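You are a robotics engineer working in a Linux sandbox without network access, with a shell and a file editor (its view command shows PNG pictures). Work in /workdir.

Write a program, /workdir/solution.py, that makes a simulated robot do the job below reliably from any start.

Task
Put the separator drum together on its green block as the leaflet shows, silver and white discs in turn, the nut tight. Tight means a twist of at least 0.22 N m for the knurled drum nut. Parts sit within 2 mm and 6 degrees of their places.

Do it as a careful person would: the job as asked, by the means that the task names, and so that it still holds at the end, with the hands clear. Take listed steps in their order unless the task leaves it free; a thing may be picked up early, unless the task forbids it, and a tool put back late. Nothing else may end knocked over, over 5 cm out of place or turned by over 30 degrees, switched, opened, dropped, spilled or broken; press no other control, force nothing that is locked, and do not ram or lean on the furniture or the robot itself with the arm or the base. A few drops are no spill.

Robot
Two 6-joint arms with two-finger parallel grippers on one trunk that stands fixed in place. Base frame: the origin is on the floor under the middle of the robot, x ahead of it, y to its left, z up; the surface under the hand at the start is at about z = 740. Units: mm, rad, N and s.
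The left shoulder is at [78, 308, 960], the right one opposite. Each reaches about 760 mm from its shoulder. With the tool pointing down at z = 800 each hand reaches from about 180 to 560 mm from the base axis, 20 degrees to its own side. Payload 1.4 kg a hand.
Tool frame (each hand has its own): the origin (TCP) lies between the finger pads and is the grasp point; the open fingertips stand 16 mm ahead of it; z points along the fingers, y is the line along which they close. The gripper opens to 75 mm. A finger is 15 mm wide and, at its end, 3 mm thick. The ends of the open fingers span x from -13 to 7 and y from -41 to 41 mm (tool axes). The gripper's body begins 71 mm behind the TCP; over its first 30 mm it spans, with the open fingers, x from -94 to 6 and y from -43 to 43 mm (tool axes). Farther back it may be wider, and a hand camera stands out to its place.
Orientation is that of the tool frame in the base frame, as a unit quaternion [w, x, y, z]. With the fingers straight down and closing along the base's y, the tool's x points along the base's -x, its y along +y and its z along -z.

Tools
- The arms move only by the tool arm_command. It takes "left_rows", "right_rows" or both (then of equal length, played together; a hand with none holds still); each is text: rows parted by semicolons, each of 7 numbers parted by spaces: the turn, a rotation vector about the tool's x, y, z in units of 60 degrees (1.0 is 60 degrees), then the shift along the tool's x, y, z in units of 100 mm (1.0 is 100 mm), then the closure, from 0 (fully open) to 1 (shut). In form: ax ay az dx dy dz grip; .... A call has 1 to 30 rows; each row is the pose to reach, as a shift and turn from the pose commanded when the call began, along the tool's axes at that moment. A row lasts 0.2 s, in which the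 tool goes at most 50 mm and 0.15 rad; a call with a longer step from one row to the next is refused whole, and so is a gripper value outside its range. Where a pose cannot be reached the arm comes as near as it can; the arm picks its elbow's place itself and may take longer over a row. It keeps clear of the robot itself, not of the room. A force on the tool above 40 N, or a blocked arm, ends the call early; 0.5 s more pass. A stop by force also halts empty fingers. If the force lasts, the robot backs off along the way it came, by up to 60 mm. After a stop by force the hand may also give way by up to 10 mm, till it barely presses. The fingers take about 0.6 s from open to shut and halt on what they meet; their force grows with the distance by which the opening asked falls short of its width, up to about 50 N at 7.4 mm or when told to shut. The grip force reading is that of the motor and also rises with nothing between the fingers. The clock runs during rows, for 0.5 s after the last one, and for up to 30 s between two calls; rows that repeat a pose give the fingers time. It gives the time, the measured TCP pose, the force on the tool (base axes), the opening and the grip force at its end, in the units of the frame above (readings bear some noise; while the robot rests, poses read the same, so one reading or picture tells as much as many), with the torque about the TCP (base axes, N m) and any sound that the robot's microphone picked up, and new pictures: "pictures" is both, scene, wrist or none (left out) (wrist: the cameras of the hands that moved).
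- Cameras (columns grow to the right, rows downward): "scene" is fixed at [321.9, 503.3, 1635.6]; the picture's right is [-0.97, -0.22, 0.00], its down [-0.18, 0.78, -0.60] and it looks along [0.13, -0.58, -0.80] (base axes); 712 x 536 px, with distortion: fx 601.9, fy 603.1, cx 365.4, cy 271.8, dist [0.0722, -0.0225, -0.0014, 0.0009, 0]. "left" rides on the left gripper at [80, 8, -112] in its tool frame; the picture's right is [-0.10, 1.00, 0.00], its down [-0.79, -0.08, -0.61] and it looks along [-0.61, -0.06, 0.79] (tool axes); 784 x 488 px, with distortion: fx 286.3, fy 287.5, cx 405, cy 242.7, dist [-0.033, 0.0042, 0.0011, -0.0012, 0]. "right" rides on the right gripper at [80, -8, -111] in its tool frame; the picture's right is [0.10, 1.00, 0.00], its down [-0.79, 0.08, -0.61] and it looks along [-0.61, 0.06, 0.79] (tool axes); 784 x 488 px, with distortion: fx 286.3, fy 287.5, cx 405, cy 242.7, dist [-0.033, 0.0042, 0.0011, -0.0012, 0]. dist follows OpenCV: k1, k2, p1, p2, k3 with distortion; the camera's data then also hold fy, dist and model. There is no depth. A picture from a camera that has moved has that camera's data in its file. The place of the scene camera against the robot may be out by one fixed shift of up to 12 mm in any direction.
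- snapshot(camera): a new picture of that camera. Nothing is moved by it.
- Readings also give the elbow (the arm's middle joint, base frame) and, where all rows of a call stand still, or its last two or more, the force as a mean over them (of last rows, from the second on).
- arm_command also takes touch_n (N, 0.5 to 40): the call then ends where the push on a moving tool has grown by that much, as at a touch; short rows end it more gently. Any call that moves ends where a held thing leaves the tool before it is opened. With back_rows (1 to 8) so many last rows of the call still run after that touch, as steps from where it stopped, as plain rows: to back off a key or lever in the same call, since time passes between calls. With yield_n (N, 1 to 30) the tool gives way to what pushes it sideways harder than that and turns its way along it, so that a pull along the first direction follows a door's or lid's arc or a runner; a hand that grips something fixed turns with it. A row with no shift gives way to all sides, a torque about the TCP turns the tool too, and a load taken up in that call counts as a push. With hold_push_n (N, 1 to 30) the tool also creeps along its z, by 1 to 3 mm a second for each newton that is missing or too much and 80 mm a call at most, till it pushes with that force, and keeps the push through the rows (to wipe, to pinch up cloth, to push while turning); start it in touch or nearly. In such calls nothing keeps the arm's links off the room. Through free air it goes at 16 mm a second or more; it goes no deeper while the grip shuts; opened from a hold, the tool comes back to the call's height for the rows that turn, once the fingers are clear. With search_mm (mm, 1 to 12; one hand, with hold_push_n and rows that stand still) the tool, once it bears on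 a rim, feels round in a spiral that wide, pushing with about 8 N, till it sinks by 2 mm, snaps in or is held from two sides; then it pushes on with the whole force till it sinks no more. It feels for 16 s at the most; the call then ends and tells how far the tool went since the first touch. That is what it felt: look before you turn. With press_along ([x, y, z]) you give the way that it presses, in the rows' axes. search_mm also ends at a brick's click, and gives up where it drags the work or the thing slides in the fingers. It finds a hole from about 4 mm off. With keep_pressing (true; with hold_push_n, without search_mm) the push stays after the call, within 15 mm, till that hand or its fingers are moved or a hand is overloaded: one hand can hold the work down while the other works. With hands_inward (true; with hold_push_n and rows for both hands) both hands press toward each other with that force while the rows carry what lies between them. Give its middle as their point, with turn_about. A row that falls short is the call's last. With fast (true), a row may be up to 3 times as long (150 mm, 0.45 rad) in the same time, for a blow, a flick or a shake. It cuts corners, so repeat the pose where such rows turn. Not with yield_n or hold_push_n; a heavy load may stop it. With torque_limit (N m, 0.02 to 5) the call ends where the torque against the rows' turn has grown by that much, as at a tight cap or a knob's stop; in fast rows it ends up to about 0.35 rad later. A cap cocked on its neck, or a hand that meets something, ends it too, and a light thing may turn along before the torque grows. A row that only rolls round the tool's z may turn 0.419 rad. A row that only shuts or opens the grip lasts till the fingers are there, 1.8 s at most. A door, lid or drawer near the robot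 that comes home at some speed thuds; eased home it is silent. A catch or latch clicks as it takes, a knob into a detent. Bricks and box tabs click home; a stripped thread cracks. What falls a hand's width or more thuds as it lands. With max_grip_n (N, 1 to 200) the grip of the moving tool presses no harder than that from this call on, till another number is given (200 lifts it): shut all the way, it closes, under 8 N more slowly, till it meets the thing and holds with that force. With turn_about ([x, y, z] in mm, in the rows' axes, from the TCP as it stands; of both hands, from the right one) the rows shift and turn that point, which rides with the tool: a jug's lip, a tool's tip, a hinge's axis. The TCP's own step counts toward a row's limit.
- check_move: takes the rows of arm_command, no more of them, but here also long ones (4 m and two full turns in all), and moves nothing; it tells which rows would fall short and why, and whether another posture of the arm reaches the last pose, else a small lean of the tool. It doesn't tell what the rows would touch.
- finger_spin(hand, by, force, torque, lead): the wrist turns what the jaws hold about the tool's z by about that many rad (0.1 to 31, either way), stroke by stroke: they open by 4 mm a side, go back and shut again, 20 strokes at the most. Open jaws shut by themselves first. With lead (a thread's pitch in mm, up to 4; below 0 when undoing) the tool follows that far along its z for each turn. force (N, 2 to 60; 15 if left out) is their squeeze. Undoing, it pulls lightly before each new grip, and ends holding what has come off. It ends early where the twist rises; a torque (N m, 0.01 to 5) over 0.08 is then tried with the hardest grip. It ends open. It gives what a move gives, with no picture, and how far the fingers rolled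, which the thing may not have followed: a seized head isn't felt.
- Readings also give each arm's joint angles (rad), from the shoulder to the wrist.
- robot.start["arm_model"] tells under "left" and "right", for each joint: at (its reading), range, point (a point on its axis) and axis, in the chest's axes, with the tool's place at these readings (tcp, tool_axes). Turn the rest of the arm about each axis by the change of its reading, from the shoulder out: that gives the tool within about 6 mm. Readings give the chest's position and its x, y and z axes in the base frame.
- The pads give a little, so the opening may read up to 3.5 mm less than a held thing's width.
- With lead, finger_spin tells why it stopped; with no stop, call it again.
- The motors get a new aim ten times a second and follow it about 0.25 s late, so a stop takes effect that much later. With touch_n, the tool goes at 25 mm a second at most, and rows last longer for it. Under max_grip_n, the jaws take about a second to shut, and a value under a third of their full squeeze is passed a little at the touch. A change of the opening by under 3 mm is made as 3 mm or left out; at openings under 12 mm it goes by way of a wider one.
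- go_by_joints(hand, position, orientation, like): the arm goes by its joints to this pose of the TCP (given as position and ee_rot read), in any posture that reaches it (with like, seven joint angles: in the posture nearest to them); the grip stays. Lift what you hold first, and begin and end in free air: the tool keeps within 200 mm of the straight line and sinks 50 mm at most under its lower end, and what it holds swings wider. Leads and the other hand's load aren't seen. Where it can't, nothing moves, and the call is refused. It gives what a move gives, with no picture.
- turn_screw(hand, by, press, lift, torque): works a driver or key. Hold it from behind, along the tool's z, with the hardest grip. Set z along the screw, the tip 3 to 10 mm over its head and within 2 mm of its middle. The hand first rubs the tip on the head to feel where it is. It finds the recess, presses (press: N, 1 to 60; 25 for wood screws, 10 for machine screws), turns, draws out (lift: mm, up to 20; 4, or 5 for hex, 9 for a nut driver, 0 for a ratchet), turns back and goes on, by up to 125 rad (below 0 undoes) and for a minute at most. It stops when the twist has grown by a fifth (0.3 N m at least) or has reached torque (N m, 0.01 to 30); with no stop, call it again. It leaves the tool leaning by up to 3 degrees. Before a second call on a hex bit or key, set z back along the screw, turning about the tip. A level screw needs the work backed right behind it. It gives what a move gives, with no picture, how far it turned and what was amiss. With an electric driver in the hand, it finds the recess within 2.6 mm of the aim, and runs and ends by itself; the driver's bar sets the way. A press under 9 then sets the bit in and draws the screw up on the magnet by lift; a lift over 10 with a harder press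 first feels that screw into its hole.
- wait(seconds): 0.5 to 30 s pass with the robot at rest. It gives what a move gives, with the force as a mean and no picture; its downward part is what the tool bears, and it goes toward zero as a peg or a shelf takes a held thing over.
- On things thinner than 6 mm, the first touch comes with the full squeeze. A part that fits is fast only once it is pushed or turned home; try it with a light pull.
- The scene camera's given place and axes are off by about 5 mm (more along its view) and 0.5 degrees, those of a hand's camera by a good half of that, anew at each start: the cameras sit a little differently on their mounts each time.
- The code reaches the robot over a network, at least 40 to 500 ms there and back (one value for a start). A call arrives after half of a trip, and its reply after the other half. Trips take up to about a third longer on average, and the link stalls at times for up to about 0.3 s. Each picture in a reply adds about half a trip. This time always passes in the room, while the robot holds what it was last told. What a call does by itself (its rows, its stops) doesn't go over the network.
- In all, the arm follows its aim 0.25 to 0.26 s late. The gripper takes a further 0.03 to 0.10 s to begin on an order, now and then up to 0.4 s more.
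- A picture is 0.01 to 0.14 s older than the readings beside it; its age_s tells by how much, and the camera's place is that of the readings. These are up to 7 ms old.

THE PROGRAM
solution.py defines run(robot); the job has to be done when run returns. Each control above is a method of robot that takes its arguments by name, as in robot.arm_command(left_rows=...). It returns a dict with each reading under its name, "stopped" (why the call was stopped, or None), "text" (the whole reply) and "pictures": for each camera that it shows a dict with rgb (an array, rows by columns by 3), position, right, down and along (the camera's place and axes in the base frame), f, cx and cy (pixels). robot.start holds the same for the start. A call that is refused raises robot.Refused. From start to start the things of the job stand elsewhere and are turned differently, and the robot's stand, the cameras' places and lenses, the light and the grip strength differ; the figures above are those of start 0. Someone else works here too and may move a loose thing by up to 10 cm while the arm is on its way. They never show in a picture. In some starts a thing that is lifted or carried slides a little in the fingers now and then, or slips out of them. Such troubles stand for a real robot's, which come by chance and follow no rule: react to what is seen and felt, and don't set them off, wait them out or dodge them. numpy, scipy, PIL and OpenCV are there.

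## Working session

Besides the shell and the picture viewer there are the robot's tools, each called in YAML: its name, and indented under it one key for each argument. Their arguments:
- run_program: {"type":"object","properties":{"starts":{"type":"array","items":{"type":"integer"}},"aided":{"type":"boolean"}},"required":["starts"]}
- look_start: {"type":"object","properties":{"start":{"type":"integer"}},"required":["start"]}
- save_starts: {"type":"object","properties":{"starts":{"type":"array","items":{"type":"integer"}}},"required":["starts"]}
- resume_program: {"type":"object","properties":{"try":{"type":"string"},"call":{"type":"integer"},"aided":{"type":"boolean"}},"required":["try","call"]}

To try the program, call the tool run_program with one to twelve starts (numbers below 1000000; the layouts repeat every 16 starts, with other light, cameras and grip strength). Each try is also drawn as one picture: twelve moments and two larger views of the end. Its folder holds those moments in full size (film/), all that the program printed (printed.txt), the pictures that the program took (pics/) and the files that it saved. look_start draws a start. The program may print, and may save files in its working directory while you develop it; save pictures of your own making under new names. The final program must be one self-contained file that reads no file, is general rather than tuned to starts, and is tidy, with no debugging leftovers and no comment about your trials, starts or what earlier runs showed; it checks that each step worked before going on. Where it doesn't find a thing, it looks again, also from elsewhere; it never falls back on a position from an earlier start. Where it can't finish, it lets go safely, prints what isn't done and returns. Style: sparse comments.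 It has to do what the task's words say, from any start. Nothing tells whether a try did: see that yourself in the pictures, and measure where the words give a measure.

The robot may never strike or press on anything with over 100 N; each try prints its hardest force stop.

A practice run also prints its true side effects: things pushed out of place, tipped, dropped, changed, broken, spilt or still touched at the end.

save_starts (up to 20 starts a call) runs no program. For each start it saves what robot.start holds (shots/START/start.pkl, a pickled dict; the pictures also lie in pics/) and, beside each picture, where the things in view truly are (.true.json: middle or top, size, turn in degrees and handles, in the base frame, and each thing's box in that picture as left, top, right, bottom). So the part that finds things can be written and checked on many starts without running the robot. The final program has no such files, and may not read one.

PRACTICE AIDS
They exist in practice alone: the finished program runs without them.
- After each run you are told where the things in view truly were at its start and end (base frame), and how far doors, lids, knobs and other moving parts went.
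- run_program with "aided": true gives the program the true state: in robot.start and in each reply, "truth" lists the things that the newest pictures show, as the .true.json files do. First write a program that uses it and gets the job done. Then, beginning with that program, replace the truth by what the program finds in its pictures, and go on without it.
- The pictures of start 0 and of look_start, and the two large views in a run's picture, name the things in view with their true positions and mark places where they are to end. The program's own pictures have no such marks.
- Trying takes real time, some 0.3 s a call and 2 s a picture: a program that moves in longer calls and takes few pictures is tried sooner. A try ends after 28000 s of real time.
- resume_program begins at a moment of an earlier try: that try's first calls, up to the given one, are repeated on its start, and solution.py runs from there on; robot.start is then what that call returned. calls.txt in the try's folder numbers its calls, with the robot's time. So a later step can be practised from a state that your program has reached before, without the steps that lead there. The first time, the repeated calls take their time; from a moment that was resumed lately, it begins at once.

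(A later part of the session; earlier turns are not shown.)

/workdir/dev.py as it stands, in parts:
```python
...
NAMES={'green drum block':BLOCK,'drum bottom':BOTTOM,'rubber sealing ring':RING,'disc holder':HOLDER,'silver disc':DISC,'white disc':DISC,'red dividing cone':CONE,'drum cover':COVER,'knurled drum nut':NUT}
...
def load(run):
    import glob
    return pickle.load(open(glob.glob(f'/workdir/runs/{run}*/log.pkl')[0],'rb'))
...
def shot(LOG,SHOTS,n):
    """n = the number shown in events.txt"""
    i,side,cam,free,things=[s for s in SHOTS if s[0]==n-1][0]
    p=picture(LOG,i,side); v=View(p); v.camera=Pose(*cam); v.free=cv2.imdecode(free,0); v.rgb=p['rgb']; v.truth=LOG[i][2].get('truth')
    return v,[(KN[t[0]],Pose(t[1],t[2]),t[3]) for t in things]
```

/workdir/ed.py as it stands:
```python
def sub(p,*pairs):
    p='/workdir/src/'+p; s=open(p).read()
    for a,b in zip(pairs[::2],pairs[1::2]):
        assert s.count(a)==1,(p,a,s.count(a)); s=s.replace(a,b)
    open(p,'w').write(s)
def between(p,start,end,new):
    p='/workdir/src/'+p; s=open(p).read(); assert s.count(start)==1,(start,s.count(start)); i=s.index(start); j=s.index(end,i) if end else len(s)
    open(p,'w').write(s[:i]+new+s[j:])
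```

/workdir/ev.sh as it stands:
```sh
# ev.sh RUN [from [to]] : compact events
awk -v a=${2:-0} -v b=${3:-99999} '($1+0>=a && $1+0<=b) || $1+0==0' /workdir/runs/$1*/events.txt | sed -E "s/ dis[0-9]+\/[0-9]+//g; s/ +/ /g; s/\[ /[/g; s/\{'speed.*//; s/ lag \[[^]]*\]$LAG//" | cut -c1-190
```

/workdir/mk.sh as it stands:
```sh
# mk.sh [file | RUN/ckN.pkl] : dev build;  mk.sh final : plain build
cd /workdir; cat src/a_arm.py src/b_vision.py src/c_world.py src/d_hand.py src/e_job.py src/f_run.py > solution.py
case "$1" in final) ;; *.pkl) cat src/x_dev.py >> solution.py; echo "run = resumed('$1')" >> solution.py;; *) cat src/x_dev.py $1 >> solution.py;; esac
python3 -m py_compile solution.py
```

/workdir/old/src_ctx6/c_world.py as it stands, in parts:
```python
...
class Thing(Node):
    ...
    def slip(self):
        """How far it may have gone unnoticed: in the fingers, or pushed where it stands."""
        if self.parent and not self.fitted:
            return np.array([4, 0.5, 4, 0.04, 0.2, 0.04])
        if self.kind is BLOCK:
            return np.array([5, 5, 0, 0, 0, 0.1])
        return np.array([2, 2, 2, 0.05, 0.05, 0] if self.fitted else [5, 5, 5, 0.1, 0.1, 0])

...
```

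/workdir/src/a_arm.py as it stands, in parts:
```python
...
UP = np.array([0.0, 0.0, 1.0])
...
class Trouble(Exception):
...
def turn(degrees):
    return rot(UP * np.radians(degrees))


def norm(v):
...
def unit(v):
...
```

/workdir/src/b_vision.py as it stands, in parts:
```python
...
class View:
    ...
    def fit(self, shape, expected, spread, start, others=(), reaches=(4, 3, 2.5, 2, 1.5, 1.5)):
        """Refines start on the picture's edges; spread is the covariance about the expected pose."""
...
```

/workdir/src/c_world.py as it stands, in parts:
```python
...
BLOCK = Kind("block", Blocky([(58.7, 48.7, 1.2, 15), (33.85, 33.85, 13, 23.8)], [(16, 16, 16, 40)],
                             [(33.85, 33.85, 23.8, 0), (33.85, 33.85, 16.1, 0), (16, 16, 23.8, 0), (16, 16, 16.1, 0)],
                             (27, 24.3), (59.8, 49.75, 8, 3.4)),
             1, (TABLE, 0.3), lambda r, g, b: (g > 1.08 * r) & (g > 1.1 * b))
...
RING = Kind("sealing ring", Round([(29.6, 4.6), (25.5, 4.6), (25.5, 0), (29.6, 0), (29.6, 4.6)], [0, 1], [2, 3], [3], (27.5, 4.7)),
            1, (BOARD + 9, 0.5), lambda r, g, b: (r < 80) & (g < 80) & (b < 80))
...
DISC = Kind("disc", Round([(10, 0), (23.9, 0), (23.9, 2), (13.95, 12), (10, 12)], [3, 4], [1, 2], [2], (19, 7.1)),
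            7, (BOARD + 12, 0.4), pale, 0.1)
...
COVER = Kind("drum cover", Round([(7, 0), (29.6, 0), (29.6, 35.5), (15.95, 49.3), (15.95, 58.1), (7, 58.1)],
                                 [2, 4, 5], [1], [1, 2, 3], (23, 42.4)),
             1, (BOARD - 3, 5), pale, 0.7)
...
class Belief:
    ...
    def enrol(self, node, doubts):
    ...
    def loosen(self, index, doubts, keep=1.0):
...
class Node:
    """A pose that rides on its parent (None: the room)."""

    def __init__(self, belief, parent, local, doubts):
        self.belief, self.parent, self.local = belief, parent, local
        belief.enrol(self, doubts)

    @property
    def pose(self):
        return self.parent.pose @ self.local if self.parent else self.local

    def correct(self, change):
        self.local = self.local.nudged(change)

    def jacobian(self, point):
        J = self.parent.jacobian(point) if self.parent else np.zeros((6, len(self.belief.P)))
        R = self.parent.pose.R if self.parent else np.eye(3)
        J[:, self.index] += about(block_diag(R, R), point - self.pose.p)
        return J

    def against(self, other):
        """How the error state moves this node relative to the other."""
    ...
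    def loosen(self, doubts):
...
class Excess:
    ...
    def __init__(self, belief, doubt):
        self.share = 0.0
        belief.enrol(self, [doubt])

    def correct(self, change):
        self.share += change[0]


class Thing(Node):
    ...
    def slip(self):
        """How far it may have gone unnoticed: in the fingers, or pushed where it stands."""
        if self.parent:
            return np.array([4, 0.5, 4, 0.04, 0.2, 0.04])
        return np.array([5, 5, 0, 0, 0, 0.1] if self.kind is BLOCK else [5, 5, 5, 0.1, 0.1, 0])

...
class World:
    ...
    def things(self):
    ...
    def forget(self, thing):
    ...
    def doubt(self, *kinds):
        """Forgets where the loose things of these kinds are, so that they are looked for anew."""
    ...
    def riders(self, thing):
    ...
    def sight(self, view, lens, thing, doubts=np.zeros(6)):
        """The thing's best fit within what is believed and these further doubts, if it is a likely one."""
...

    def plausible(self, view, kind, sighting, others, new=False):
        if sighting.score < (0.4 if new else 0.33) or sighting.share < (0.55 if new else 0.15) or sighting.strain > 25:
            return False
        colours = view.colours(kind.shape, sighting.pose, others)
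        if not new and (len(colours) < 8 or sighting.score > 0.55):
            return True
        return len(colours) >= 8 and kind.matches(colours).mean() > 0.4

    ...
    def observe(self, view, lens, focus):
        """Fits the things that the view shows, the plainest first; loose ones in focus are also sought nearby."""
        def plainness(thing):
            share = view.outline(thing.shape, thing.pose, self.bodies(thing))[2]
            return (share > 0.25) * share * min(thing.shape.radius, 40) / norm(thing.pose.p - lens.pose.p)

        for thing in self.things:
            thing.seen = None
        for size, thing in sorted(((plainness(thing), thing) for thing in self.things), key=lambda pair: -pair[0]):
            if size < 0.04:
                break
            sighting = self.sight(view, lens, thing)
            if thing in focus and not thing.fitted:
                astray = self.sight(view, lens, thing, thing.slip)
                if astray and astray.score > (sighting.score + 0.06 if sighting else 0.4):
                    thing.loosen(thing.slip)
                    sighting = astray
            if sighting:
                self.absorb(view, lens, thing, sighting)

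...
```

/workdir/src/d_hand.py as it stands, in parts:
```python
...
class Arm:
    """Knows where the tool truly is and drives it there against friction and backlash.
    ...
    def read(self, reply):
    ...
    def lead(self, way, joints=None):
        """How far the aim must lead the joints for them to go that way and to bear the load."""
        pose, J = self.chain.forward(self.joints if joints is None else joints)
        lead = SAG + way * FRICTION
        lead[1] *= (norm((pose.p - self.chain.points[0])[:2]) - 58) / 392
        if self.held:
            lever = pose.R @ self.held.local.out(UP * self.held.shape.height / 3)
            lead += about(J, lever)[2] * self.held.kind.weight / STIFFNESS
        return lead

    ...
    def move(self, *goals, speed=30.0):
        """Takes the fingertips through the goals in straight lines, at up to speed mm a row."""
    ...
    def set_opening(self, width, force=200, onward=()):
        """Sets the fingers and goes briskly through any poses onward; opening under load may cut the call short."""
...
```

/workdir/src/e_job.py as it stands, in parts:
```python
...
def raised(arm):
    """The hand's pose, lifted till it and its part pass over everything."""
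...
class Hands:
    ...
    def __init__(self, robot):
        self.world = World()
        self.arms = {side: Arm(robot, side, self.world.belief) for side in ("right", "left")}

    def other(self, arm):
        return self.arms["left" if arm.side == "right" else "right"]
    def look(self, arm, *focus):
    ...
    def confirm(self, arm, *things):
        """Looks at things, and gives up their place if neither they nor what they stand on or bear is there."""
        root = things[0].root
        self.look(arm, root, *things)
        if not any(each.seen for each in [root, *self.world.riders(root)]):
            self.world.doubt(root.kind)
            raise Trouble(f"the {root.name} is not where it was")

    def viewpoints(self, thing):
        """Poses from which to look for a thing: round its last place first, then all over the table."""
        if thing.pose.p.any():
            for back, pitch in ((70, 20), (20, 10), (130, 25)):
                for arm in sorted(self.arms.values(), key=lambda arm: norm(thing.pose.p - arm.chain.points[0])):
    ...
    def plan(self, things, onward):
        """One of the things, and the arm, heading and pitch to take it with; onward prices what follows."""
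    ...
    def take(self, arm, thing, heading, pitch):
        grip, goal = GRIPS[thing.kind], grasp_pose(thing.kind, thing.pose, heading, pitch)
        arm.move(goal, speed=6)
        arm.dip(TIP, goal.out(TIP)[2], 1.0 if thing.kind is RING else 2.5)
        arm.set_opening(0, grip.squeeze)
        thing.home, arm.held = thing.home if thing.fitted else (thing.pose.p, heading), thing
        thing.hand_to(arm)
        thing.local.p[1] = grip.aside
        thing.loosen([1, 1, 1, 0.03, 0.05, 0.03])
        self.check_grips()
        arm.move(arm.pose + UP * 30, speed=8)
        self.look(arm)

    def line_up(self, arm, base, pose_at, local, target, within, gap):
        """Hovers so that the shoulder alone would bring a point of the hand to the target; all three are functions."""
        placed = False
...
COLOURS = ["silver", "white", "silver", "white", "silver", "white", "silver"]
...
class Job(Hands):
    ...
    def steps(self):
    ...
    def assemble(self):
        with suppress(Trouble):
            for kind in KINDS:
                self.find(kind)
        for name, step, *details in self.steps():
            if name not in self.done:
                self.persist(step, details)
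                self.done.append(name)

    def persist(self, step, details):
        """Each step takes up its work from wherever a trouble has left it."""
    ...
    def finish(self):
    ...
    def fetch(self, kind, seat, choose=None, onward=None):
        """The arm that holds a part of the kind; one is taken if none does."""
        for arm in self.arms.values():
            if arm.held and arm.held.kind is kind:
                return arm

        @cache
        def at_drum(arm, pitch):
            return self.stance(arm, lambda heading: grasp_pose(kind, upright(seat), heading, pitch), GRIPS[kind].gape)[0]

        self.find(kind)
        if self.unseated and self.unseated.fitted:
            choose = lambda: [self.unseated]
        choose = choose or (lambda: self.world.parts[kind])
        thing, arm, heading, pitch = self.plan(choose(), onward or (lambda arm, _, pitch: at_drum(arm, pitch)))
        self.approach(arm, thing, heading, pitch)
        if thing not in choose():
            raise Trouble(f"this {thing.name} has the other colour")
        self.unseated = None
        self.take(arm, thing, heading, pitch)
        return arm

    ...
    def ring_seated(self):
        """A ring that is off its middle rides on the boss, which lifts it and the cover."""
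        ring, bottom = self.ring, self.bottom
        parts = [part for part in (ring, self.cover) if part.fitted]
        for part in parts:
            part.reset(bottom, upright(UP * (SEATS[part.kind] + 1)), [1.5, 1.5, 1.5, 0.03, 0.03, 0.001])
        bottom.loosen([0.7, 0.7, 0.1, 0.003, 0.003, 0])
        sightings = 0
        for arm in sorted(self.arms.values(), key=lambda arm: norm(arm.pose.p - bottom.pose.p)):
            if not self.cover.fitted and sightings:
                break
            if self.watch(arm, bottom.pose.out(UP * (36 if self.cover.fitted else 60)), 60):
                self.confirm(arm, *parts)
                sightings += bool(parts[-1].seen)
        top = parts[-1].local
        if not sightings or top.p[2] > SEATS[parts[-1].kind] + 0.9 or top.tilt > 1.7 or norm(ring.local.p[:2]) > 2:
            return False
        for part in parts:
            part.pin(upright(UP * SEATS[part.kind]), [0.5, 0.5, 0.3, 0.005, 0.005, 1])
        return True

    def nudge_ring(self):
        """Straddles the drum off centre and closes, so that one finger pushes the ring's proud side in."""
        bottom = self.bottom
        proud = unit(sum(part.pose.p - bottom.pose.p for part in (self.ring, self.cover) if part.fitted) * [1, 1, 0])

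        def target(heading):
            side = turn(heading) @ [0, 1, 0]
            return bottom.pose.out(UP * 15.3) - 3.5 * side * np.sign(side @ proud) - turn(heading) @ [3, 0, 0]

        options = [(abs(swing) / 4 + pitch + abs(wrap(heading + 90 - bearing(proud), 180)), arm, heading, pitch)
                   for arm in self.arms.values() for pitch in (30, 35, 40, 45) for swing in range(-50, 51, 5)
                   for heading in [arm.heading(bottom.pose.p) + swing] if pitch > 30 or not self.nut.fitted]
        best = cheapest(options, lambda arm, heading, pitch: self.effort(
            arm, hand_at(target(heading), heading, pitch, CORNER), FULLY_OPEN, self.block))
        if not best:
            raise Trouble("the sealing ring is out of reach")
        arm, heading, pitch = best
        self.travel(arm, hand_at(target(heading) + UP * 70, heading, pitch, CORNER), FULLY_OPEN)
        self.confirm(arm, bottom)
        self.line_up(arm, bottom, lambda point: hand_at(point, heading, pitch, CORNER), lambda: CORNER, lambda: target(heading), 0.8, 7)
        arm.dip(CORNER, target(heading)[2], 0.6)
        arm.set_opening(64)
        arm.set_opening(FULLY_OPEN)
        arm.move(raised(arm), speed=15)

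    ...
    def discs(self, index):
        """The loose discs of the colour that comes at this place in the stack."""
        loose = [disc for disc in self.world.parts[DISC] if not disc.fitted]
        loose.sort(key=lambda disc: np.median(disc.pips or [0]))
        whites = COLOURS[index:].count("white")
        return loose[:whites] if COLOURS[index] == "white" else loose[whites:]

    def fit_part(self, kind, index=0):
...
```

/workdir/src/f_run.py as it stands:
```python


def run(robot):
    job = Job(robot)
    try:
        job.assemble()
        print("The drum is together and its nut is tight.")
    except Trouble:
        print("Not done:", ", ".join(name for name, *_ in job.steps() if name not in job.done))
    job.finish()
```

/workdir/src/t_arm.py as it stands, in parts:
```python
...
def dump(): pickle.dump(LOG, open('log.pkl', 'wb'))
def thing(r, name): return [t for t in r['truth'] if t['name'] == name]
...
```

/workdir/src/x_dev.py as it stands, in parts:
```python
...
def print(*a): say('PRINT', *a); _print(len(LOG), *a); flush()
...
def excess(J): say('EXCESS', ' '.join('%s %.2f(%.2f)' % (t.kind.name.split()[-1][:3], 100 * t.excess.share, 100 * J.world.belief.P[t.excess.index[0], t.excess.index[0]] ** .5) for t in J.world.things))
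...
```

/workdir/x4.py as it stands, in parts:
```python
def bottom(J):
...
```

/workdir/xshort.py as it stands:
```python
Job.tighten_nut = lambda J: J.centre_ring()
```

View /workdir/v/a.png

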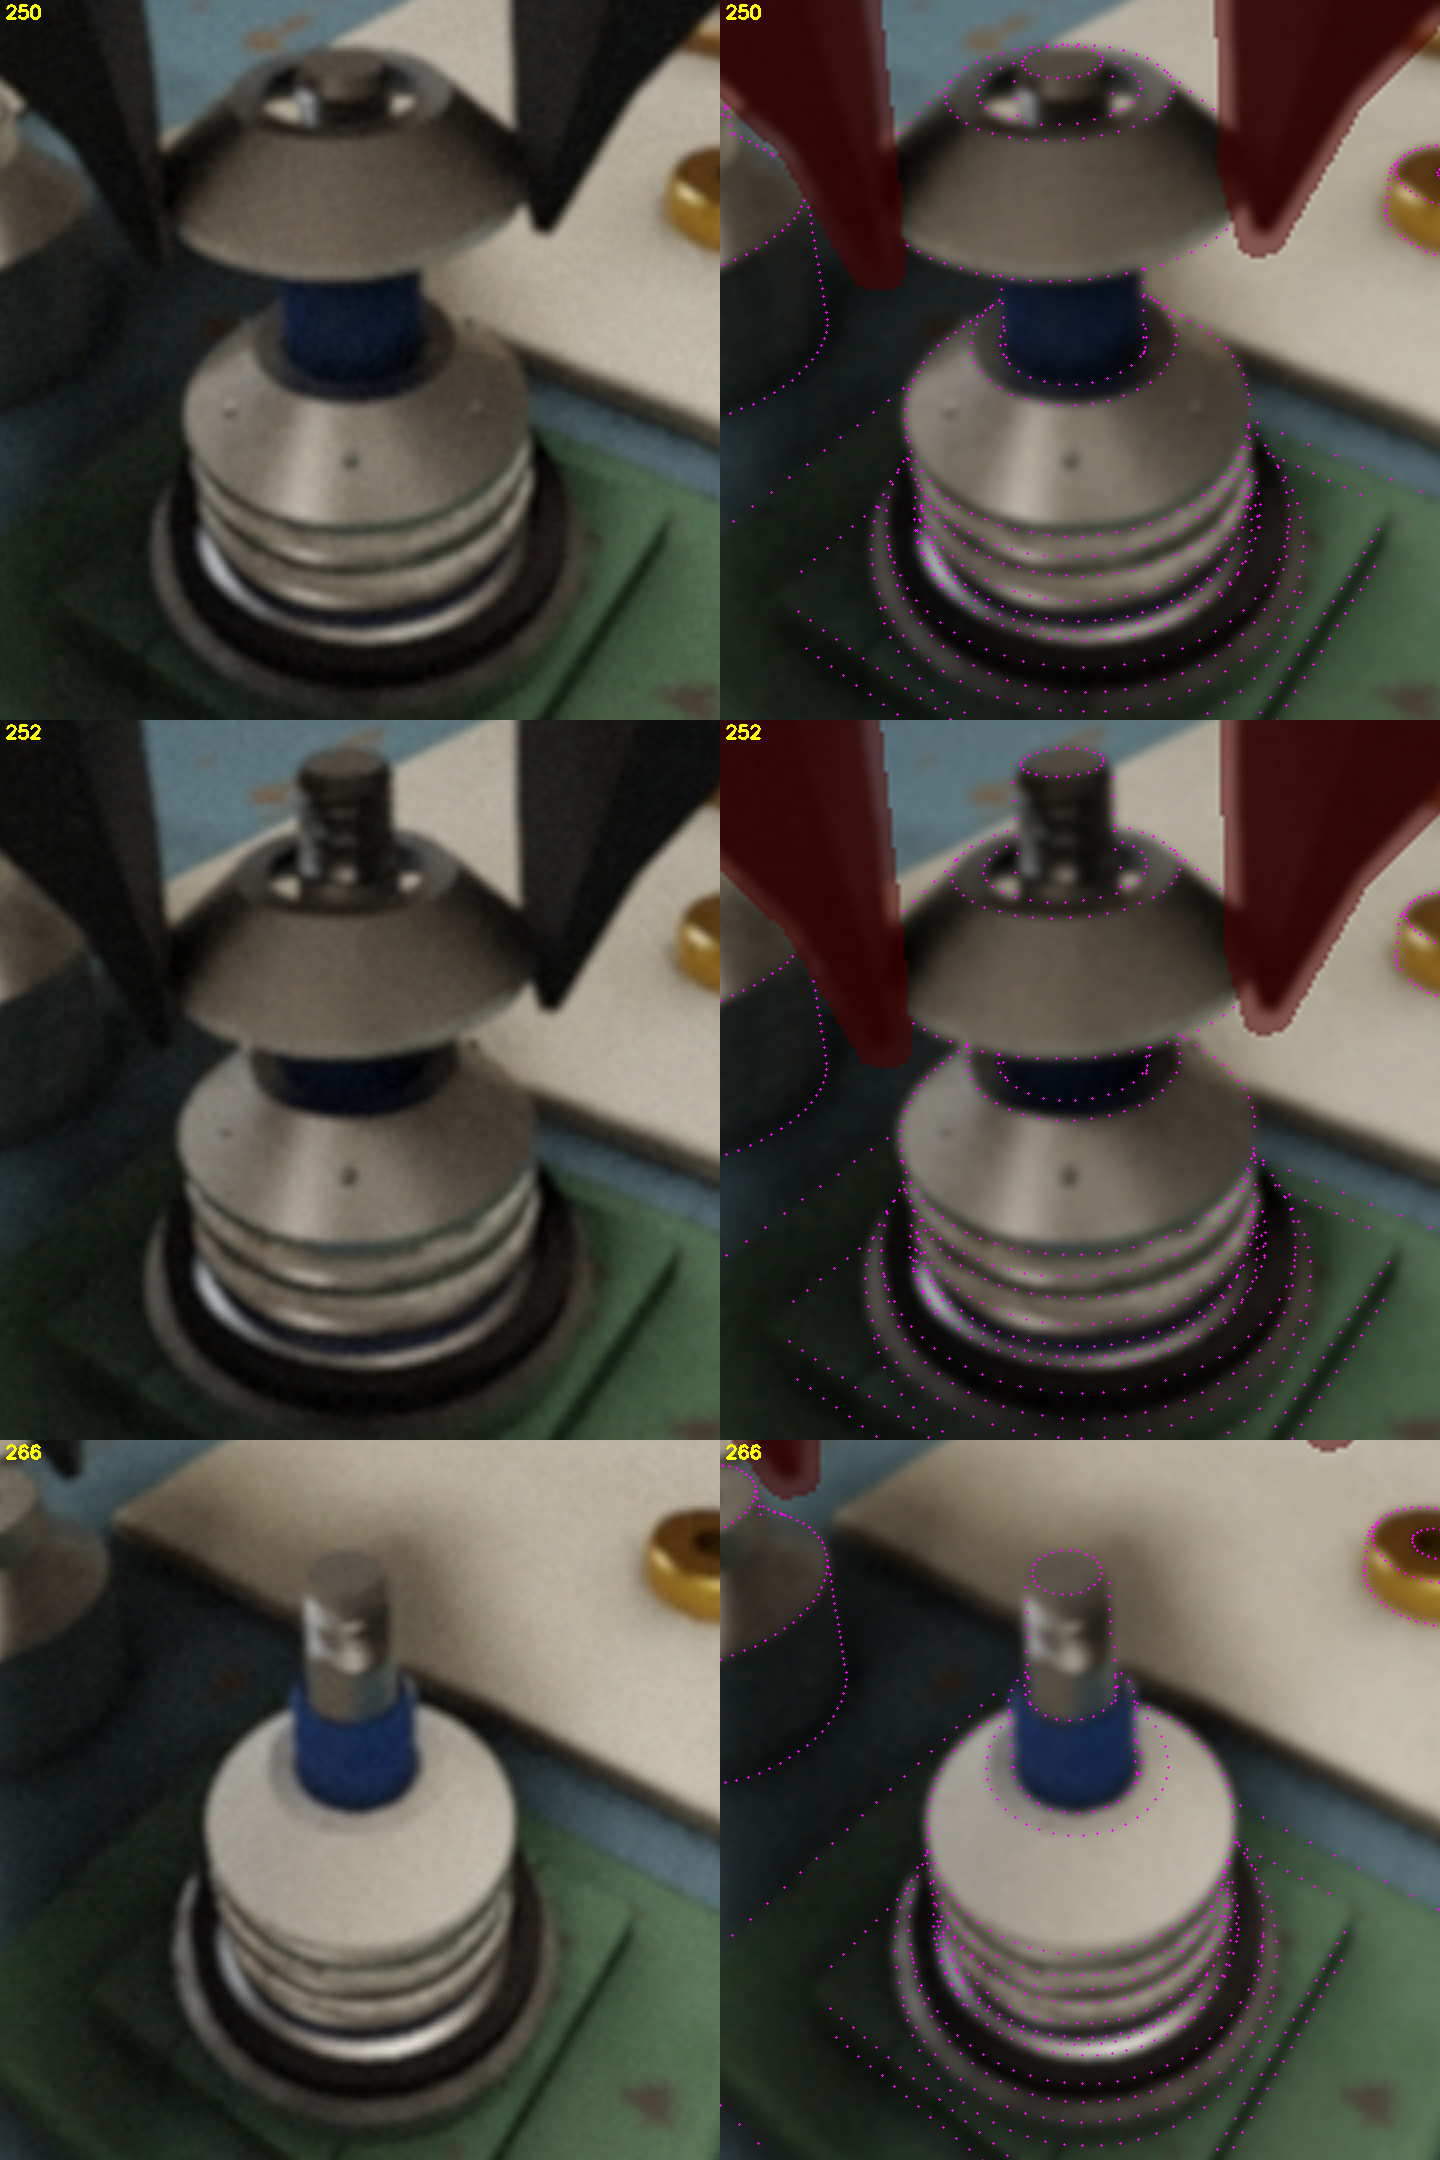

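```bash
cd /workdir && sh ev.sh 034_start45 236 246; cat > t33.py <<'E'
# held disc: error along the steps of one disc, by index
import re,glob,numpy as np
np.set_printoptions(precision=1,suppress=True,linewidth=200)
rows=[]
num=lambda s:[float(x) for x in re.findall(r'-?[\d.]+',s)]
for d in sorted(glob.glob('runs/03[34]_start*')):
    E=open(d+'/events.txt').read().split('\n'); idx=None
    for i,l in enumerate(E):
        m=re.search(r"STEP fit_part \['disc', (\d)\]",l)
        if m: idx=int(m.group(1)); dips=0; H=[]
        elif 'STEP' in l: idx=None
        if idx is None: continue
        if ' PLAN ' in l: side,pitch=re.search(r'(left|right) swing \S+ pitch (\d+)',l).groups(); H=[]; dips=0
        if ' held ' in l and 'err' in l: H.append(num(l.split('local')[1])[:3]+num(l.split('err')[-1])[:3])
        if ' dip ' in l:
            dips+=1
            if dips==2 and side=='left' and len(H)>=3: rows.append([idx,int(pitch)]+H[0]+H[1]+H[-1])
R=np.array(rows)
for k in range(7):
    X=R[R[:,0]==k]; m=X.mean(0); print(k,len(X),'pitch %.0f'%m[1],'first',m[2:5],m[5:8],'hover',m[8:11],m[11:14],'last',m[14:17],m[17:20])
for k in (20,25,30,35):
    X=R[R[:,1]==k]; m=X.mean(0); print(k,len(X),'idx %.1f'%m[0],'first',m[2:5],m[5:8],'hover',m[8:11],m[11:14],'last',m[14:17],m[17:20])
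E
python3 t33.py
```

```text
236 look l jump [0.6 0.5 0.1] blo42/2 hol57/1 rin55/1 nut62/0 cov45/0 bot47/1
236 == REPORT disc seen local [0. 0.6 36.4] tilt 0.3 ('silver disc', array([0., 0.]), [792.0, 804.0], 0, -55.0)
236 STEP fit_part ['disc', 5]
236 CHECKPOINT call 235 real 635
236 PLAN disc [518.2 145.2 762.4] left swing 0 pitch 25 [-2.] white disc
237 move l t521 [512.5 147.7 808.5] d [78.4 249.9 -77.3] err [-1.5 0.3 -1.5 -0.1 0.3 -0.1]
238 look l jump [1.4 -1.6 2.9] con62/4 cov42/0
239 move l t524 [511.7 147.6 782.5] d [-0.6 1.3 -27.4] err [-2.7 -0.8 -1.9 0.1 0.5 0.3]
240 look l jump [-0.5 -0.2 -1. ] con58/5 cov43/2
241 move l t528 [510. 148. 771.1] d [1.5 1.5 -8.5] err [-0.5 -0.7 0.2 0.2 0.2 0.2]
241 dip True 0.2 -> 0.2 [0. 0. 0.]
242 grip l [0 25] 46.1 25.5 shift [-0.6 0.7 -1.2]
243 move l t532 [508.8 148. 800.2] d [0. 0. 30.] err [0.7 -0.1 -0.6 0.1 0.1 0. ]
244 look l jump [0.7 -0.4 0.1] con61/4 cov45/0
244 held disc seen53 local [-2.3 0.4 9.8] at [516.2 145.9 791.9] tilt 0.2 open 46.1 true tilt 0 err [-1.8 1.8 1. ]
246 move l t542 [433.8 -101.9 875.7] d [-76.4 -249.5 75.9] err [-1.8 1.8 -1.7 0.4 0.1 -0.4]
0 23 pitch 26 first [-4.1 -0.  10.2] [0.1 1.7 0.9] hover [-4.   0.  10.1] [0.  0.4 0.7] last [-3.9  0.  10. ] [-0.3  0.3  0.7]
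1 9 pitch 23 first [-3.5  0.  10. ] [-0.2  0.3  0.7] hover [-3.5  0.   9.9] [-0.1  0.3  0.6] last [-3.4  0.   9.9] [-0.3  0.5  0.6]
2 24 pitch 26 first [-3.3  0.1 10.1] [-0.1  0.9  0.7] hover [-3.2  0.1 10. ] [-0.   0.5  0.8] last [-3.1  0.1  9.9] [-0.4  0.7  0.9]
3 18 pitch 25 first [-2.4  0.1 10. ] [-0.7  0.6  0.7] hover [-2.4  0.1 10. ] [-0.6  1.1  0.8] last [-2.4  0.1 10. ] [-0.8  0.9  0.9]
4 23 pitch 26 first [-2.8  0.1 10.2] [-0.5  0.3  0.6] hover [-2.7  0.1 10.2] [-0.4  0.8  0.9] last [-2.7  0.1 10.1] [-0.7  0.8  0.9]
5 23 pitch 26 first [-2.7  0.1  9.8] [-1.   0.5  0.6] hover [-2.6  0.1  9.9] [-0.7  1.4  1.1] last [-2.6  0.1  9.9] [-1.   1.4  1.2]
6 23 pitch 27 first [-3.2  0.1  9.7] [-0.5  0.2  0.2] hover [-3.1  0.1  9.7] [-0.1  1.1  0.7] last [-3.1  0.1  9.6] [-0.7  0.9  0.9]
20 33 idx 3.0 first [-2.6 -0.   9.6] [-0.9  0.4  0.7] hover [-2.5 -0.   9.6] [-0.4  0.7  1. ] last [-2.5 -0.   9.5] [-0.7  0.6  0.9]
25 71 idx 3.2 first [-3.   0.1 10. ] [-0.3  0.6  0.7] hover [-2.9  0.1 10. ] [-0.3  0.9  0.8] last [-2.9  0.1  9.9] [-0.6  0.9  0.9]
30 26 idx 3.1 first [-4.   0.2 10.2] [-0.7  0.9  0.6] hover [-3.9  0.2 10.1] [-0.5  1.   1.1] last [-3.8  0.2 10. ] [-0.8  0.9  1. ]
35 9 idx 3.8 first [-3.3 -0.  11.1] [0.2 1.6 0.6] hover [-3.2 -0.  11. ] [0.4 0.9 0.5] last [-3.2 -0.  11. ] [-0.2  0.9  0.9]
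```

```bash
cd /workdir && cat > t34.py <<'E'
# size bias (percent nearer than believed) of each thing in the last look before a disc's dip; believed vs truth too
from dev import *
import re,glob
out=[]
for d in sorted(glob.glob('runs/034_start*'))[int(sys.argv[1])::2]:
    E=open(d+'/events.txt').read().split('\n'); idx=None; ns=[]
    for l in E:
        m=re.search(r"STEP fit_part \['disc', (\d)\]",l)
        if m: idx=int(m.group(1)); dips=0
        elif 'STEP' in l: idx=None
        if idx is None: continue
        if ' look ' in l: n=int(l.split()[0]); side=l.split()[2]
        if ' dip ' in l:
            dips+=1
            if dips==2 and side=='l': ns.append((idx,n))
    L,S=pickle.load(open(d+'/log.pkl','rb'))
    for idx,n in ns:
        v,T=shot(L,S,n); items=[(k.shape,p) for k,p,_ in T]; blk=[p for k,p,_ in T if k is BLOCK][0]
        tb=[t for t in v.truth if t['name']=='green drum block']
        if not tb: continue
        shift=blk.p+12*UP-tb[0]['centre']
        for i,(k,p,seen) in enumerate(T):
            if not seen: continue
            name=k.name.split()[-1]
            if k is DISC:
                if norm((p.p-blk.p)[:2])>10: continue
                j=round((p.p[2]-blk.p[2]-36.4)/4); name='held' if j>=idx else 'top' if j==idx-1 else 'under%d'%min(idx-1-j,2)
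            f=v.fit(k.shape,p,np.diag([9,9,9,1e-8,1e-8,1e-8]),p,items[:i]+items[i+1:],(2,1.5,1.5,1.5))
            if f.info is None: continue
            c=p.out(UP*k.shape.height/2); ray=unit(c-v.camera.p); up=unit(UP-ray*ray[2])
            ts=[t for t in v.truth if NAMES.get(t['name']) is k]
            if not ts: continue
            t=min(ts,key=lambda t:norm(c-shift-t['centre'])); e=c-shift-t['centre']
            dd=f.pose.p-p.p; sd=(ray@np.linalg.inv(f.info[:3,:3]+np.eye(3)/9)@ray)**.5
            out.append((name,idx,dd@ray,dd@up,e@ray,e@up,sd,f.score,f.share))
    del L,S
pickle.dump(out,open('t34_%s.pkl'%sys.argv[1],'wb'))
E
export OMP_NUM_THREADS=1; (timeout 500 python3 t34.py 0 & timeout 500 python3 t34.py 1; wait); cat > t34b.py <<'E'
import pickle,numpy as np
np.set_printoptions(precision=2,suppress=True,linewidth=200)
o=pickle.load(open('t34_0.pkl','rb'))+pickle.load(open('t34_1.pkl','rb'))
print('name n | free-believed ray,up | believed-truth ray,up | sd score share')
for name in sorted({r[0] for r in o}):
    for lo,hi in ((0,1),(2,3),(4,4),(5,5),(6,6)):
        X=np.array([r[2:] for r in o if r[0]==name and lo<=r[1]<=hi])
        if len(X)>3: print('%8s %d-%d %3d'%(name,lo,hi,len(X)),X.mean(0)[:2],X.mean(0)[2:4],X.mean(0)[4:],X.std(0)[[0,2]])
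E
python3 t34b.py
```

```text
name n | free-believed ray,up | believed-truth ray,up | sd score share
   block 0-1  17 [-0.11 -0.  ] [ 0.08 -0.06] [0.26 0.48 0.6 ] [0.53 0.01]
   block 2-3  21 [ 0.09 -0.01] [ 0.08 -0.06] [0.26 0.49 0.58] [0.5  0.01]
   block 4-4  12 [0.16 0.01] [ 0.08 -0.06] [0.26 0.49 0.57] [0.51 0.01]
   block 5-5  12 [ 0.37 -0.04] [ 0.08 -0.06] [0.26 0.49 0.56] [0.5  0.01]
   block 6-6  12 [ 0.44 -0.05] [ 0.08 -0.06] [0.26 0.49 0.56] [0.57 0.01]
  bottom 0-1   8 [-0.5   0.06] [-0.45  0.51] [0.19 0.54 0.69] [0.33 0.4 ]
  bottom 2-3  10 [-0.14  0.03] [-0.49  0.48] [0.17 0.52 0.6 ] [0.29 0.46]
  bottom 4-4   6 [-0.05  0.07] [-0.55  0.47] [0.17 0.5  0.6 ] [0.13 0.44]
  bottom 5-5   6 [-0.1   0.03] [-0.65  0.4 ] [0.17 0.5  0.59] [0.17 0.54]
  bottom 6-6   5 [0.06 0.03] [-0.77  0.29] [0.18 0.49 0.6 ] [0.28 0.43]
   cover 0-1  17 [-0.57  0.04] [-0.11  0.43] [0.65 0.53 0.98] [0.79 0.62]
   cover 2-3  21 [-0.41  0.02] [-0.17  0.4 ] [0.63 0.53 0.98] [0.76 0.68]
   cover 4-4  12 [-0.36  0.01] [-0.15  0.37] [0.63 0.52 0.98] [0.42 0.61]
   cover 5-5  12 [-0.12 -0.01] [-0.18  0.37] [0.63 0.52 0.97] [0.5  0.54]
   cover 6-6  12 [ 0.05 -0.01] [-0.26  0.34] [0.63 0.53 0.98] [0.65 0.57]
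    held 0-1  17 [-0.13  0.  ] [-0.69  0.53] [0.42 0.6  0.72] [0.24 0.64]
    held 2-3  21 [ 0.3  -0.01] [-1.09  0.39] [0.41 0.59 0.72] [0.51 0.55]
    held 4-4  12 [ 0.59 -0.02] [-1.29  0.37] [0.43 0.58 0.72] [0.33 0.62]
    held 5-5  12 [ 1.77 -0.06] [-2.25  0.43] [0.43 0.57 0.73] [0.66 1.07]
    held 6-6  12 [ 0.91 -0.03] [-1.26  0.34] [0.43 0.59 0.72] [0.89 0.76]
  holder 0-1  16 [-1.23  0.13] [-0.4   0.54] [0.74 0.57 0.55] [0.82 0.4 ]
  holder 2-3  11 [ 0.1  -0.08] [-0.24  0.47] [1.44 0.55 0.33] [1.35 0.5 ]
     nut 0-1   9 [-0.36 -0.04] [-0.6   0.61] [1.64 0.65 1.  ] [0.92 0.61]
     nut 2-3  12 [-0.15 -0.01] [-0.59  0.56] [1.68 0.65 0.97] [0.72 0.65]
     nut 4-4   6 [0.25 0.  ] [-0.65  0.53] [1.63 0.65 1.  ] [1.   0.67]
     nut 5-5   7 [-0.33 -0.02] [-0.64  0.52] [1.66 0.64 1.  ] [1.03 0.57]
     nut 6-6   6 [-0.18 -0.02] [-0.78  0.48] [1.62 0.65 1.  ] [0.95 0.66]
    ring 0-1  17 [-1.06 -0.  ] [-0.24  0.43] [0.31 0.56 0.77] [0.37 0.38]
    ring 2-3  21 [-0.41 -0.01] [-0.4  0.2] [0.38 0.54 0.6 ] [0.34 0.36]
    ring 4-4  12 [-0.32  0.01] [-0.36  0.21] [0.4  0.53 0.58] [0.3  0.43]
    ring 5-5  12 [-0.1  -0.01] [-0.35  0.23] [0.39 0.55 0.58] [0.27 0.42]
    ring 6-6  12 [-0.06  0.04] [-0.28  0.2 ] [0.4  0.54 0.58] [0.4  0.44]
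     top 0-1   5 [-0.7   0.01] [-0.54  0.15] [0.45 0.56 0.81] [0.5  0.41]
     top 2-3  21 [-0.71 -0.  ] [-0.28  0.3 ] [0.4  0.62 0.81] [0.61 0.4 ]
     top 4-4  12 [-0.55 -0.03] [-0.08  0.42] [0.39 0.63 0.77] [0.17 0.43]
     top 5-5  12 [-0.23  0.03] [-0.31  0.11] [0.42 0.59 0.71] [0.42 0.54]
     top 6-6  12 [ 0.21 -0.04] [-0.61  0.18] [0.47 0.57 0.58] [0.54 0.53]
```

```bash
cd /workdir
cp -r src old/src_ctx8 && cat > e9.py <<'E'
from ed import *
sub('c_world.py',
'''        self.share = 0.0
        belief.enrol(self, [doubt])

    def correct(self, change):
        self.share += change[0]
''','''        self.belief, self.doubt, self.share = belief, doubt, 0.0
        belief.enrol(self, [doubt])

    def correct(self, change):
        self.share += change[0]

    def reset(self):
        self.share = 0.0
        self.belief.loosen(self.index, [self.doubt], 0.0)
''',
'''        if self.parent:
            return np.array([4, 0.5, 4, 0.04, 0.2, 0.04])
''','''        if self.parent and not self.fitted:
            return np.array([4, 0.5, 4, 0.04, 0.2, 0.04])
''',
'''        if sighting.score < (0.4 if new else 0.33) or sighting.share < (0.55 if new else 0.15) or sighting.strain > 25:
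''','''        least = 0.4 if new else 0.26 + 0.01 * sighting.strain if kind is BLOCK else 0.33
        if sighting.score < least or sighting.share < (0.55 if new else 0.15) or sighting.strain > 25:
''',
'''            if thing in focus and not thing.fitted:
                astray = self.sight(view, lens, thing, thing.slip)
''','''            if thing in focus and (not thing.fitted or thing.kind is RING and not self.parts[COVER][0].fitted):
                astray = self.sight(view, lens, thing, thing.slip)
                if thing.held and not (sighting or astray):
                    astray = self.sight_lower(view, lens, thing)
''',
'''    @property
    def root(self):
''','''    @property
    def held(self):
        return self.parent is not None and not self.fitted

    @property
    def root(self):
''',
'''        if self.parent and not self.fitted:
            return''','''        if self.held:
            return''',
'''    def plausible(self''','''    def sight_lower(self, view, lens, thing):
        """Seeks a held thing farther down the fingers, and takes it to be there if it shows plainly."""
        places, down = [], -UP @ thing.parent.pose.R
        local = best = thing.local
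        for drop in np.arange(14, thing.shape.height - 20, 14):
            thing.local = local + down * drop
            if (sighting := self.sight(view, lens, thing, thing.slip)) and sighting.score > 0.45:
                places.append((sighting.score, thing.local, sighting))
        _, thing.local, sighting = max(places, key=lambda place: place[0], default=(0, local, None))
        return sighting

    def plausible(self''',
'''        local = best = thing.local
''','''        local = thing.local
''')
sub('e_job.py',
'''        self.arms = {side: Arm(robot, side, self.world.belief) for side in ("right", "left")}
''','''        self.arms = {side: Arm(robot, side, self.world.belief) for side in ("right", "left")}
        self.missed = []
''',
'''        """Looks at things, and gives up their place if neither they nor what they stand on or bear is there."""
        root = things[0].root
        self.look(arm, root, *things)
        if not any(each.seen for each in [root, *self.world.riders(root)]):
            self.world.doubt(root.kind)
''','''        """Looks at things, and gives up their place if neither they nor what they stand on or bear is there.

        What was missed at a place and then found there after all is merely hard to see from here.
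        """
        root = things[0].root
        self.look(arm, root, *things)
        dim = any(kind is root.kind and norm(place - root.pose.p) < 10 for kind, place in self.missed)
        if not dim and not any(each.seen for each in [root, *self.world.riders(root)]):
            self.missed.append((root.kind, root.pose.p))
            self.world.doubt(root.kind)
''',
'''        thing.local.p[1] = grip.aside
''','''        thing.excess.reset()
        thing.local.p[1] = grip.aside
''',
'''        arm.move(arm.pose + UP * 30, speed=8)
        self.look(arm)
''','''        arm.move(arm.pose + UP * 30, speed=8)
        self.look(arm)
        arm.move(raised(arm), speed=25)
        self.look(arm)
''',
'''                self.persist(step, details)
''','''                self.missed.clear()
                self.persist(step, details)
''',
'''            if not self.cover.fitted and sightings:
                break
''','''            if not self.cover.fitted and sightings and ring.seen and ring.seen.score > 0.42:
                break
''',
'''        top = parts[-1].local
''','''        if not sightings and not self.cover.fitted:
            self.world.forget(ring)
            raise Trouble("the sealing ring is not on the bottom")
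        top = parts[-1].local
''',
'''
        def target(heading):
            side = turn(heading) @ [0, 1, 0]
            return bottom.pose.out(UP * 15.3) - 3.5 * side * np.sign(side @ proud) - turn(heading) @ [3, 0, 0]
''','''        middle = max(-3.5, norm(self.ring.local.p[:2]) - 5.9)

        def target(heading):
            side = turn(heading) @ [0, 1, 0]
            return bottom.pose.out(UP * 15.3) + middle * side * np.sign(side @ proud) - turn(heading) @ [3, 0, 0]
''',
'''        arm.set_opening(64)
''','''        arm.set_opening(max(57 - 2 * middle, 60))
''',
'''        if thing not in choose():
            raise''','''        if thing not in choose():
            raise''')
E
python3 e9.py && sh mk.sh xshort.py && export OMP_NUM_THREADS=1 && grep -n "held drum bottom\|UNSEEN" runs/035_start62/events.txt | head -12 | sed -E "s/ +/ /g" | cut -c1-170; sh ev.sh 035_start62 10 30
```

```text
42: 23 held drum bottom seen50 local [19.1 0.2 48. ] at [ 592.5 -141.5 767. ] tilt 0.5 open 12.1 true tilt 1 err [ 0.1 -1.7 0.5]
44: 25 look r jump [ 0.5 -0.3 1. ] con54/3 UNSEEN:block UNSEEN:block
45: 25 held drum bottom UNSEEN local [19.1 0.2 48. ] at [471.1 -70.5 823.9] tilt 0.1 open 10.2 true tilt 0 err [ 2.3 0.6 42.4]
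51: 28 held drum bottom UNSEEN local [19.1 0.2 47.9] at [ 298.4 -387. 895. ] tilt 20.3 open 10.2 true tilt 20 err [14.9 -6. 40.6]
55: 32 look r jump [-0.6 -0.4 -1. ] con53/2 UNSEEN:block UNSEEN:block
56: 32 held drum bottom UNSEEN local [19.1 0.2 47.9] at [471.3 -69.1 823.5] tilt 0.2 open 10.2 true tilt 1 err [ 1.8 0.4 42.8]
62: 35 held drum bottom UNSEEN local [19.1 0.2 47.9] at [ 297.3 -385.4 894.4] tilt 20.2 open 10.2 true tilt 20 err [14.6 -5.6 40. ]
66: 39 look r jump [ 0.2 -0.6 -0.4] con53/2 UNSEEN:block UNSEEN:block
67: 39 held drum bottom UNSEEN local [19.2 0.2 47.9] at [470.9 -69.7 824. ] tilt 0.2 open 10.2 true tilt 0 err [ 2.5 0.7 43.4]
73: 42 held drum bottom UNSEEN local [19.2 0.2 47.9] at [ 296.9 -385.7 895.5] tilt 20.2 open 10.2 true tilt 20 err [14.3 -5.8 40.1]
77: 46 look r jump [ 0.1 -0.3 -0.4] con54/2 UNSEEN:block UNSEEN:block
78: 46 held drum bottom UNSEEN local [19.2 0.2 47.9] at [471.2 -69. 824.2] tilt 0.2 open 10.2 true tilt 1 err [ 1.7 0.3 42.6]
 10 move l t25 [394.7 230.5 919.6] d [2.9 -1.6 -5.5] err [0.3 0.2 1. -0.2 -0.4 0.2]
 11 look l jump [0.3 -0.1 -0.2] blo58/2 con48/0
 12 move r t30 [414.9 -81.4 919.6] d [20.8 189.1 -1.6] err [0.1 -0.9 1.9 -0.2 -0. -0.1]
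 13 look r jump [-0.6 -0.2 0.5] blo53/1 con50/2 rin57/0 nut57/1
 13 found disc holder [585.6 -359.1 750.3] tilt 0 0.73 (array([-1.4, 0.9, 0.4]), 0)
 13 found drum bottom [590.9 -140.7 743.4] tilt 0 0.41 (array([-5.1, 1.3, 3.7]), 0)
 13 STEP fit_bottom []
 13 CHECKPOINT call 12 real 39
 13 PLAN drum bottom [590.9 -140.7 743.4] right swing 0 pitch 30 [] drum bottom
 14 move r t34 [414.1 -82.5 922. ] d [0. 0. 0.] err [-0.9 -0.3 0.3 -0.1 0.2 0. ]
 15 grip r [55] 55.1 0.1 shift [0.8 0.1 0.6]
 16 move r t39 [583.5 -143. 859.5] d [169.5 -60.3 -63.4] err [-1.5 0.3 -1.9 0.1 0.3 0.2]
 17 ASTRAY drum bottom [2.5 -0.5 -2.8 0. -0. 0. ]
 17 look r jump [-0.2 0.7 -1. ] bot47/1
 18 move r t42 [585.9 -143.5 804. ] d [4.1 -1.5 -52.7] err [-0.2 0.9 1.2 -0. 0.1 0.4]
 19 look r jump [0. 0.1 -0.7] blo51/1 bot48/0
 20 move r t45 [586.3 -143.5 791.6] d [0.7 -1. -12.9] err [-0.1 0.2 0.8 0. 0.1 0.3]
 20 dip True 0.8 -> 0.8 [0. 0. 0.]
 21 grip r [0 200] 12.1 60.5 shift [0.4 -0.2 -1.1]
 22 move r t50 [586.7 -143.5 821.4] d [0. 0. 30.] err [-0.8 -0.3 -2.9 -0.1 0.4 -0. ]
 23 look r jump [0. -0.2 -0.3] blo55/1 bot50/0
 23 held drum bottom seen50 local [19.1 0.2 48. ] at [592.5 -141.5 767. ] tilt 0.5 open 12.1 true tilt 1 err [0.1 -1.7 0.5]
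 24 move r t57 [464.2 -73.9 875.9] d [-121.7 70.1 57.8] err [-0.1 -0.1 -2. -0. 0.1 -0.1]
 25 look r jump [0.5 -0.3 1. ] con54/3 UNSEEN:block UNSEEN:block
 25 held drum bottom UNSEEN local [19.1 0.2 48. ] at [471.1 -70.5 823.9] tilt 0.1 open 10.2 true tilt 0 err [2.3 0.6 42.4]
 25 PRINT the block is not where it was; trying again
 25 CHECKPOINT call 24 real 70
 26 move r t63 [307.5 -389.1 945.3] d [-157.1 -314.8 70.3] err [-0.5 -0.7 0. -0.2 0.3 -0.1]
 27 move l t67 [414.8 -19.7 894.6] d [17.5 -249. -27.6] err [-0.3 -0.2 0.8 -0.2 -0.1 -0.1]
 28 look l jump [-3.8 -1.9 -2.4] cov58/1
 28 held drum bottom UNSEEN local [19.1 0.2 47.9] at [298.4 -387. 895. ] tilt 20.3 open 10.2 true tilt 20 err [14.9 -6. 40.6]
 28 found block anywhere [471.5 -70.6 740. ] tilt 0 0.59 (array([-1.5, 1.4, -0.1]), 0)
 29 move l t75 [307.5 389.1 945.3] d [-103.3 410.9 52.4] err [0. -0.9 -0.3 -0.3 -0.2 -0.4]
```

```bash
cd /workdir && cat > e9b.py <<'E'
from ed import *
sub('e_job.py',
'''        loose = [disc for disc in self.world.parts[DISC] if not disc.fitted]
        loose.sort(key=lambda disc: np.median(disc.pips or [0]))
        whites = COLOURS[index:].count("white")
        return loose[:whites] if COLOURS[index] == "white" else loose[whites:]
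''','''        def likeness(disc):
            return np.median(disc.pips or [0]) * (1 if COLOURS[index] == "silver" else -1)

        loose = sorted((disc for disc in self.world.parts[DISC] if not disc.fitted), key=likeness, reverse=True)
        return [disc for disc in loose[:COLOURS[index:].count(COLOURS[index])] if likeness(disc) > -0.5]
''',
'''        thing, arm, heading, pitch = self.plan(choose(), onward''','''        if not choose():
            self.world.doubt(kind)
            raise Trouble(f"no {kind.name} has the right colour")
        thing, arm, heading, pitch = self.plan(choose(), onward''')
sub('f_run.py',
'''    except Trouble:
        print("Not done:", ", ".join(name for name, *_ in job.steps() if name not in job.done))
    job.finish()''','''    except Trouble:
        print("Not done:", ", ".join(name for name, *_ in job.steps() if name not in job.done))
    finally:
        job.finish()''')
E
python3 e9b.py && sh mk.sh xshort.py && export OMP_NUM_THREADS=1 && (timeout 560 python3 rp2.py 034_start45 300 a > /dev/null & timeout 200 python3 rp2.py 035_start62 27 b >/dev/null; timeout 400 python3 rp2.py 034_start55 300 c >/dev/null; wait); tail -12 runs/rp035b/events.txt | sed -E "s/ +/ /g" | cut -c1-170; for r in a c; do grep -B3 " dip " runs/rp034$r/events.txt | grep "held disc" | sed -E "s/ +/ /g" | cut -c1-150; done
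```

```text
 23/23 held drum bottom seen50 local [19.2 0.2 47.8] at [ 592.4 -141.6 767. ] tilt 0.5 open 12.1 true tilt 1 err [ 0. -1.8 0.5]
 24/23 move r t50 [ 585.9 -143.9 919.1] d [ 0. 0. 101.] err [ 0. 0. -101. 0. 0. 0.] lag [ -1 -114 -299 353 0 -1]
 25/23 look r jump [-0. 0. -0.1] blo55/0 bot50/0
 25/23 held drum bottom seen50 local [19.2 0.2 47.8] at [ 592.4 -141.6 766.9] tilt 0.6 open 12.1 true tilt 1 err [ 0. -1.8 0.4]
 26/24 move r t57 [464.3 -73.8 875.8] d [-121.6 70.2 57.9] err [-0.2 -0.2 -1.9 -0. 0.1 -0.1] lag [ 7 16 11 -24 12 11]
 27/25 ASTRAY drum bottom [23.4 0.2 35.3 -0.2 -0.3 0.1]
 27/25 look r jump [ 0.5 -0.3 1. ] con54/3 bot52/0 UNSEEN:block UNSEEN:block
 27/25 held drum bottom seen52 local [42.6 0.4 83.1] at [468.7 -71.6 781.7] tilt 0.5 open 10.2 true tilt 0 err [-0.2 -0.9 0.2]
 27/25 PRINT the block is not where it was; trying again
 28/26 move r t63 [ 307.5 -389.1 945.3] d [-157.1 -314.8 70.3] err [-0.5 -0.6 0. -0.2 0.3 -0.1] lag [ -7 10 -21 14 10 -12]
 29/27 move l t67 [414.8 -19.7 894.6] d [ 17.5 -249. -27.6] err [-0.2 -0.2 0.8 -0.2 -0.1 -0.1] lag [ 8 25 -25 19 -10 -12]
 29/27 EXCESS con -0.44(0.47) hol -0.02(0.61) rin 0.12(0.41) nut -0.02(0.65) cov 0.04(0.49) bot 0.02(0.42) dis -0.27(0.43) dis -0.03(0.42) dis 0.06(0.46) dis -0.24(0.48) 
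155/93 held disc holder seen58 local [ 9.2 -0.3 37.8] at [ 439. -107.8 850.9] tilt 0.2 open 18.0 true tilt 1 err [-1. -1.1 1.3]
189/125 held disc seen55 local [-4. 0. 10.5] at [ 437.1 -108. 817.2] tilt 0.6 open 46.1 true tilt 1 err [-0.7 0.1 0.5]
218/152 held disc seen63 local [-0.2 -0.3 9.7] at [ 438.3 -106.7 815.9] tilt 0.5 open 46.7 true tilt 0 err [-0.8 -0.5 0.1]
246/178 held disc seen56 local [-2.4 0. 10.1] at [ 438.5 -107.3 816.2] tilt 0.4 open 47.0 true tilt 0 err [-0.5 0.6 0.4]
```

```bash
cd /workdir && rm -rf runs/rp* && sh mk.sh && df -h /workdir | tail -1
```

```text
/dev/vda        252G  8.7G   73G  11% /
```

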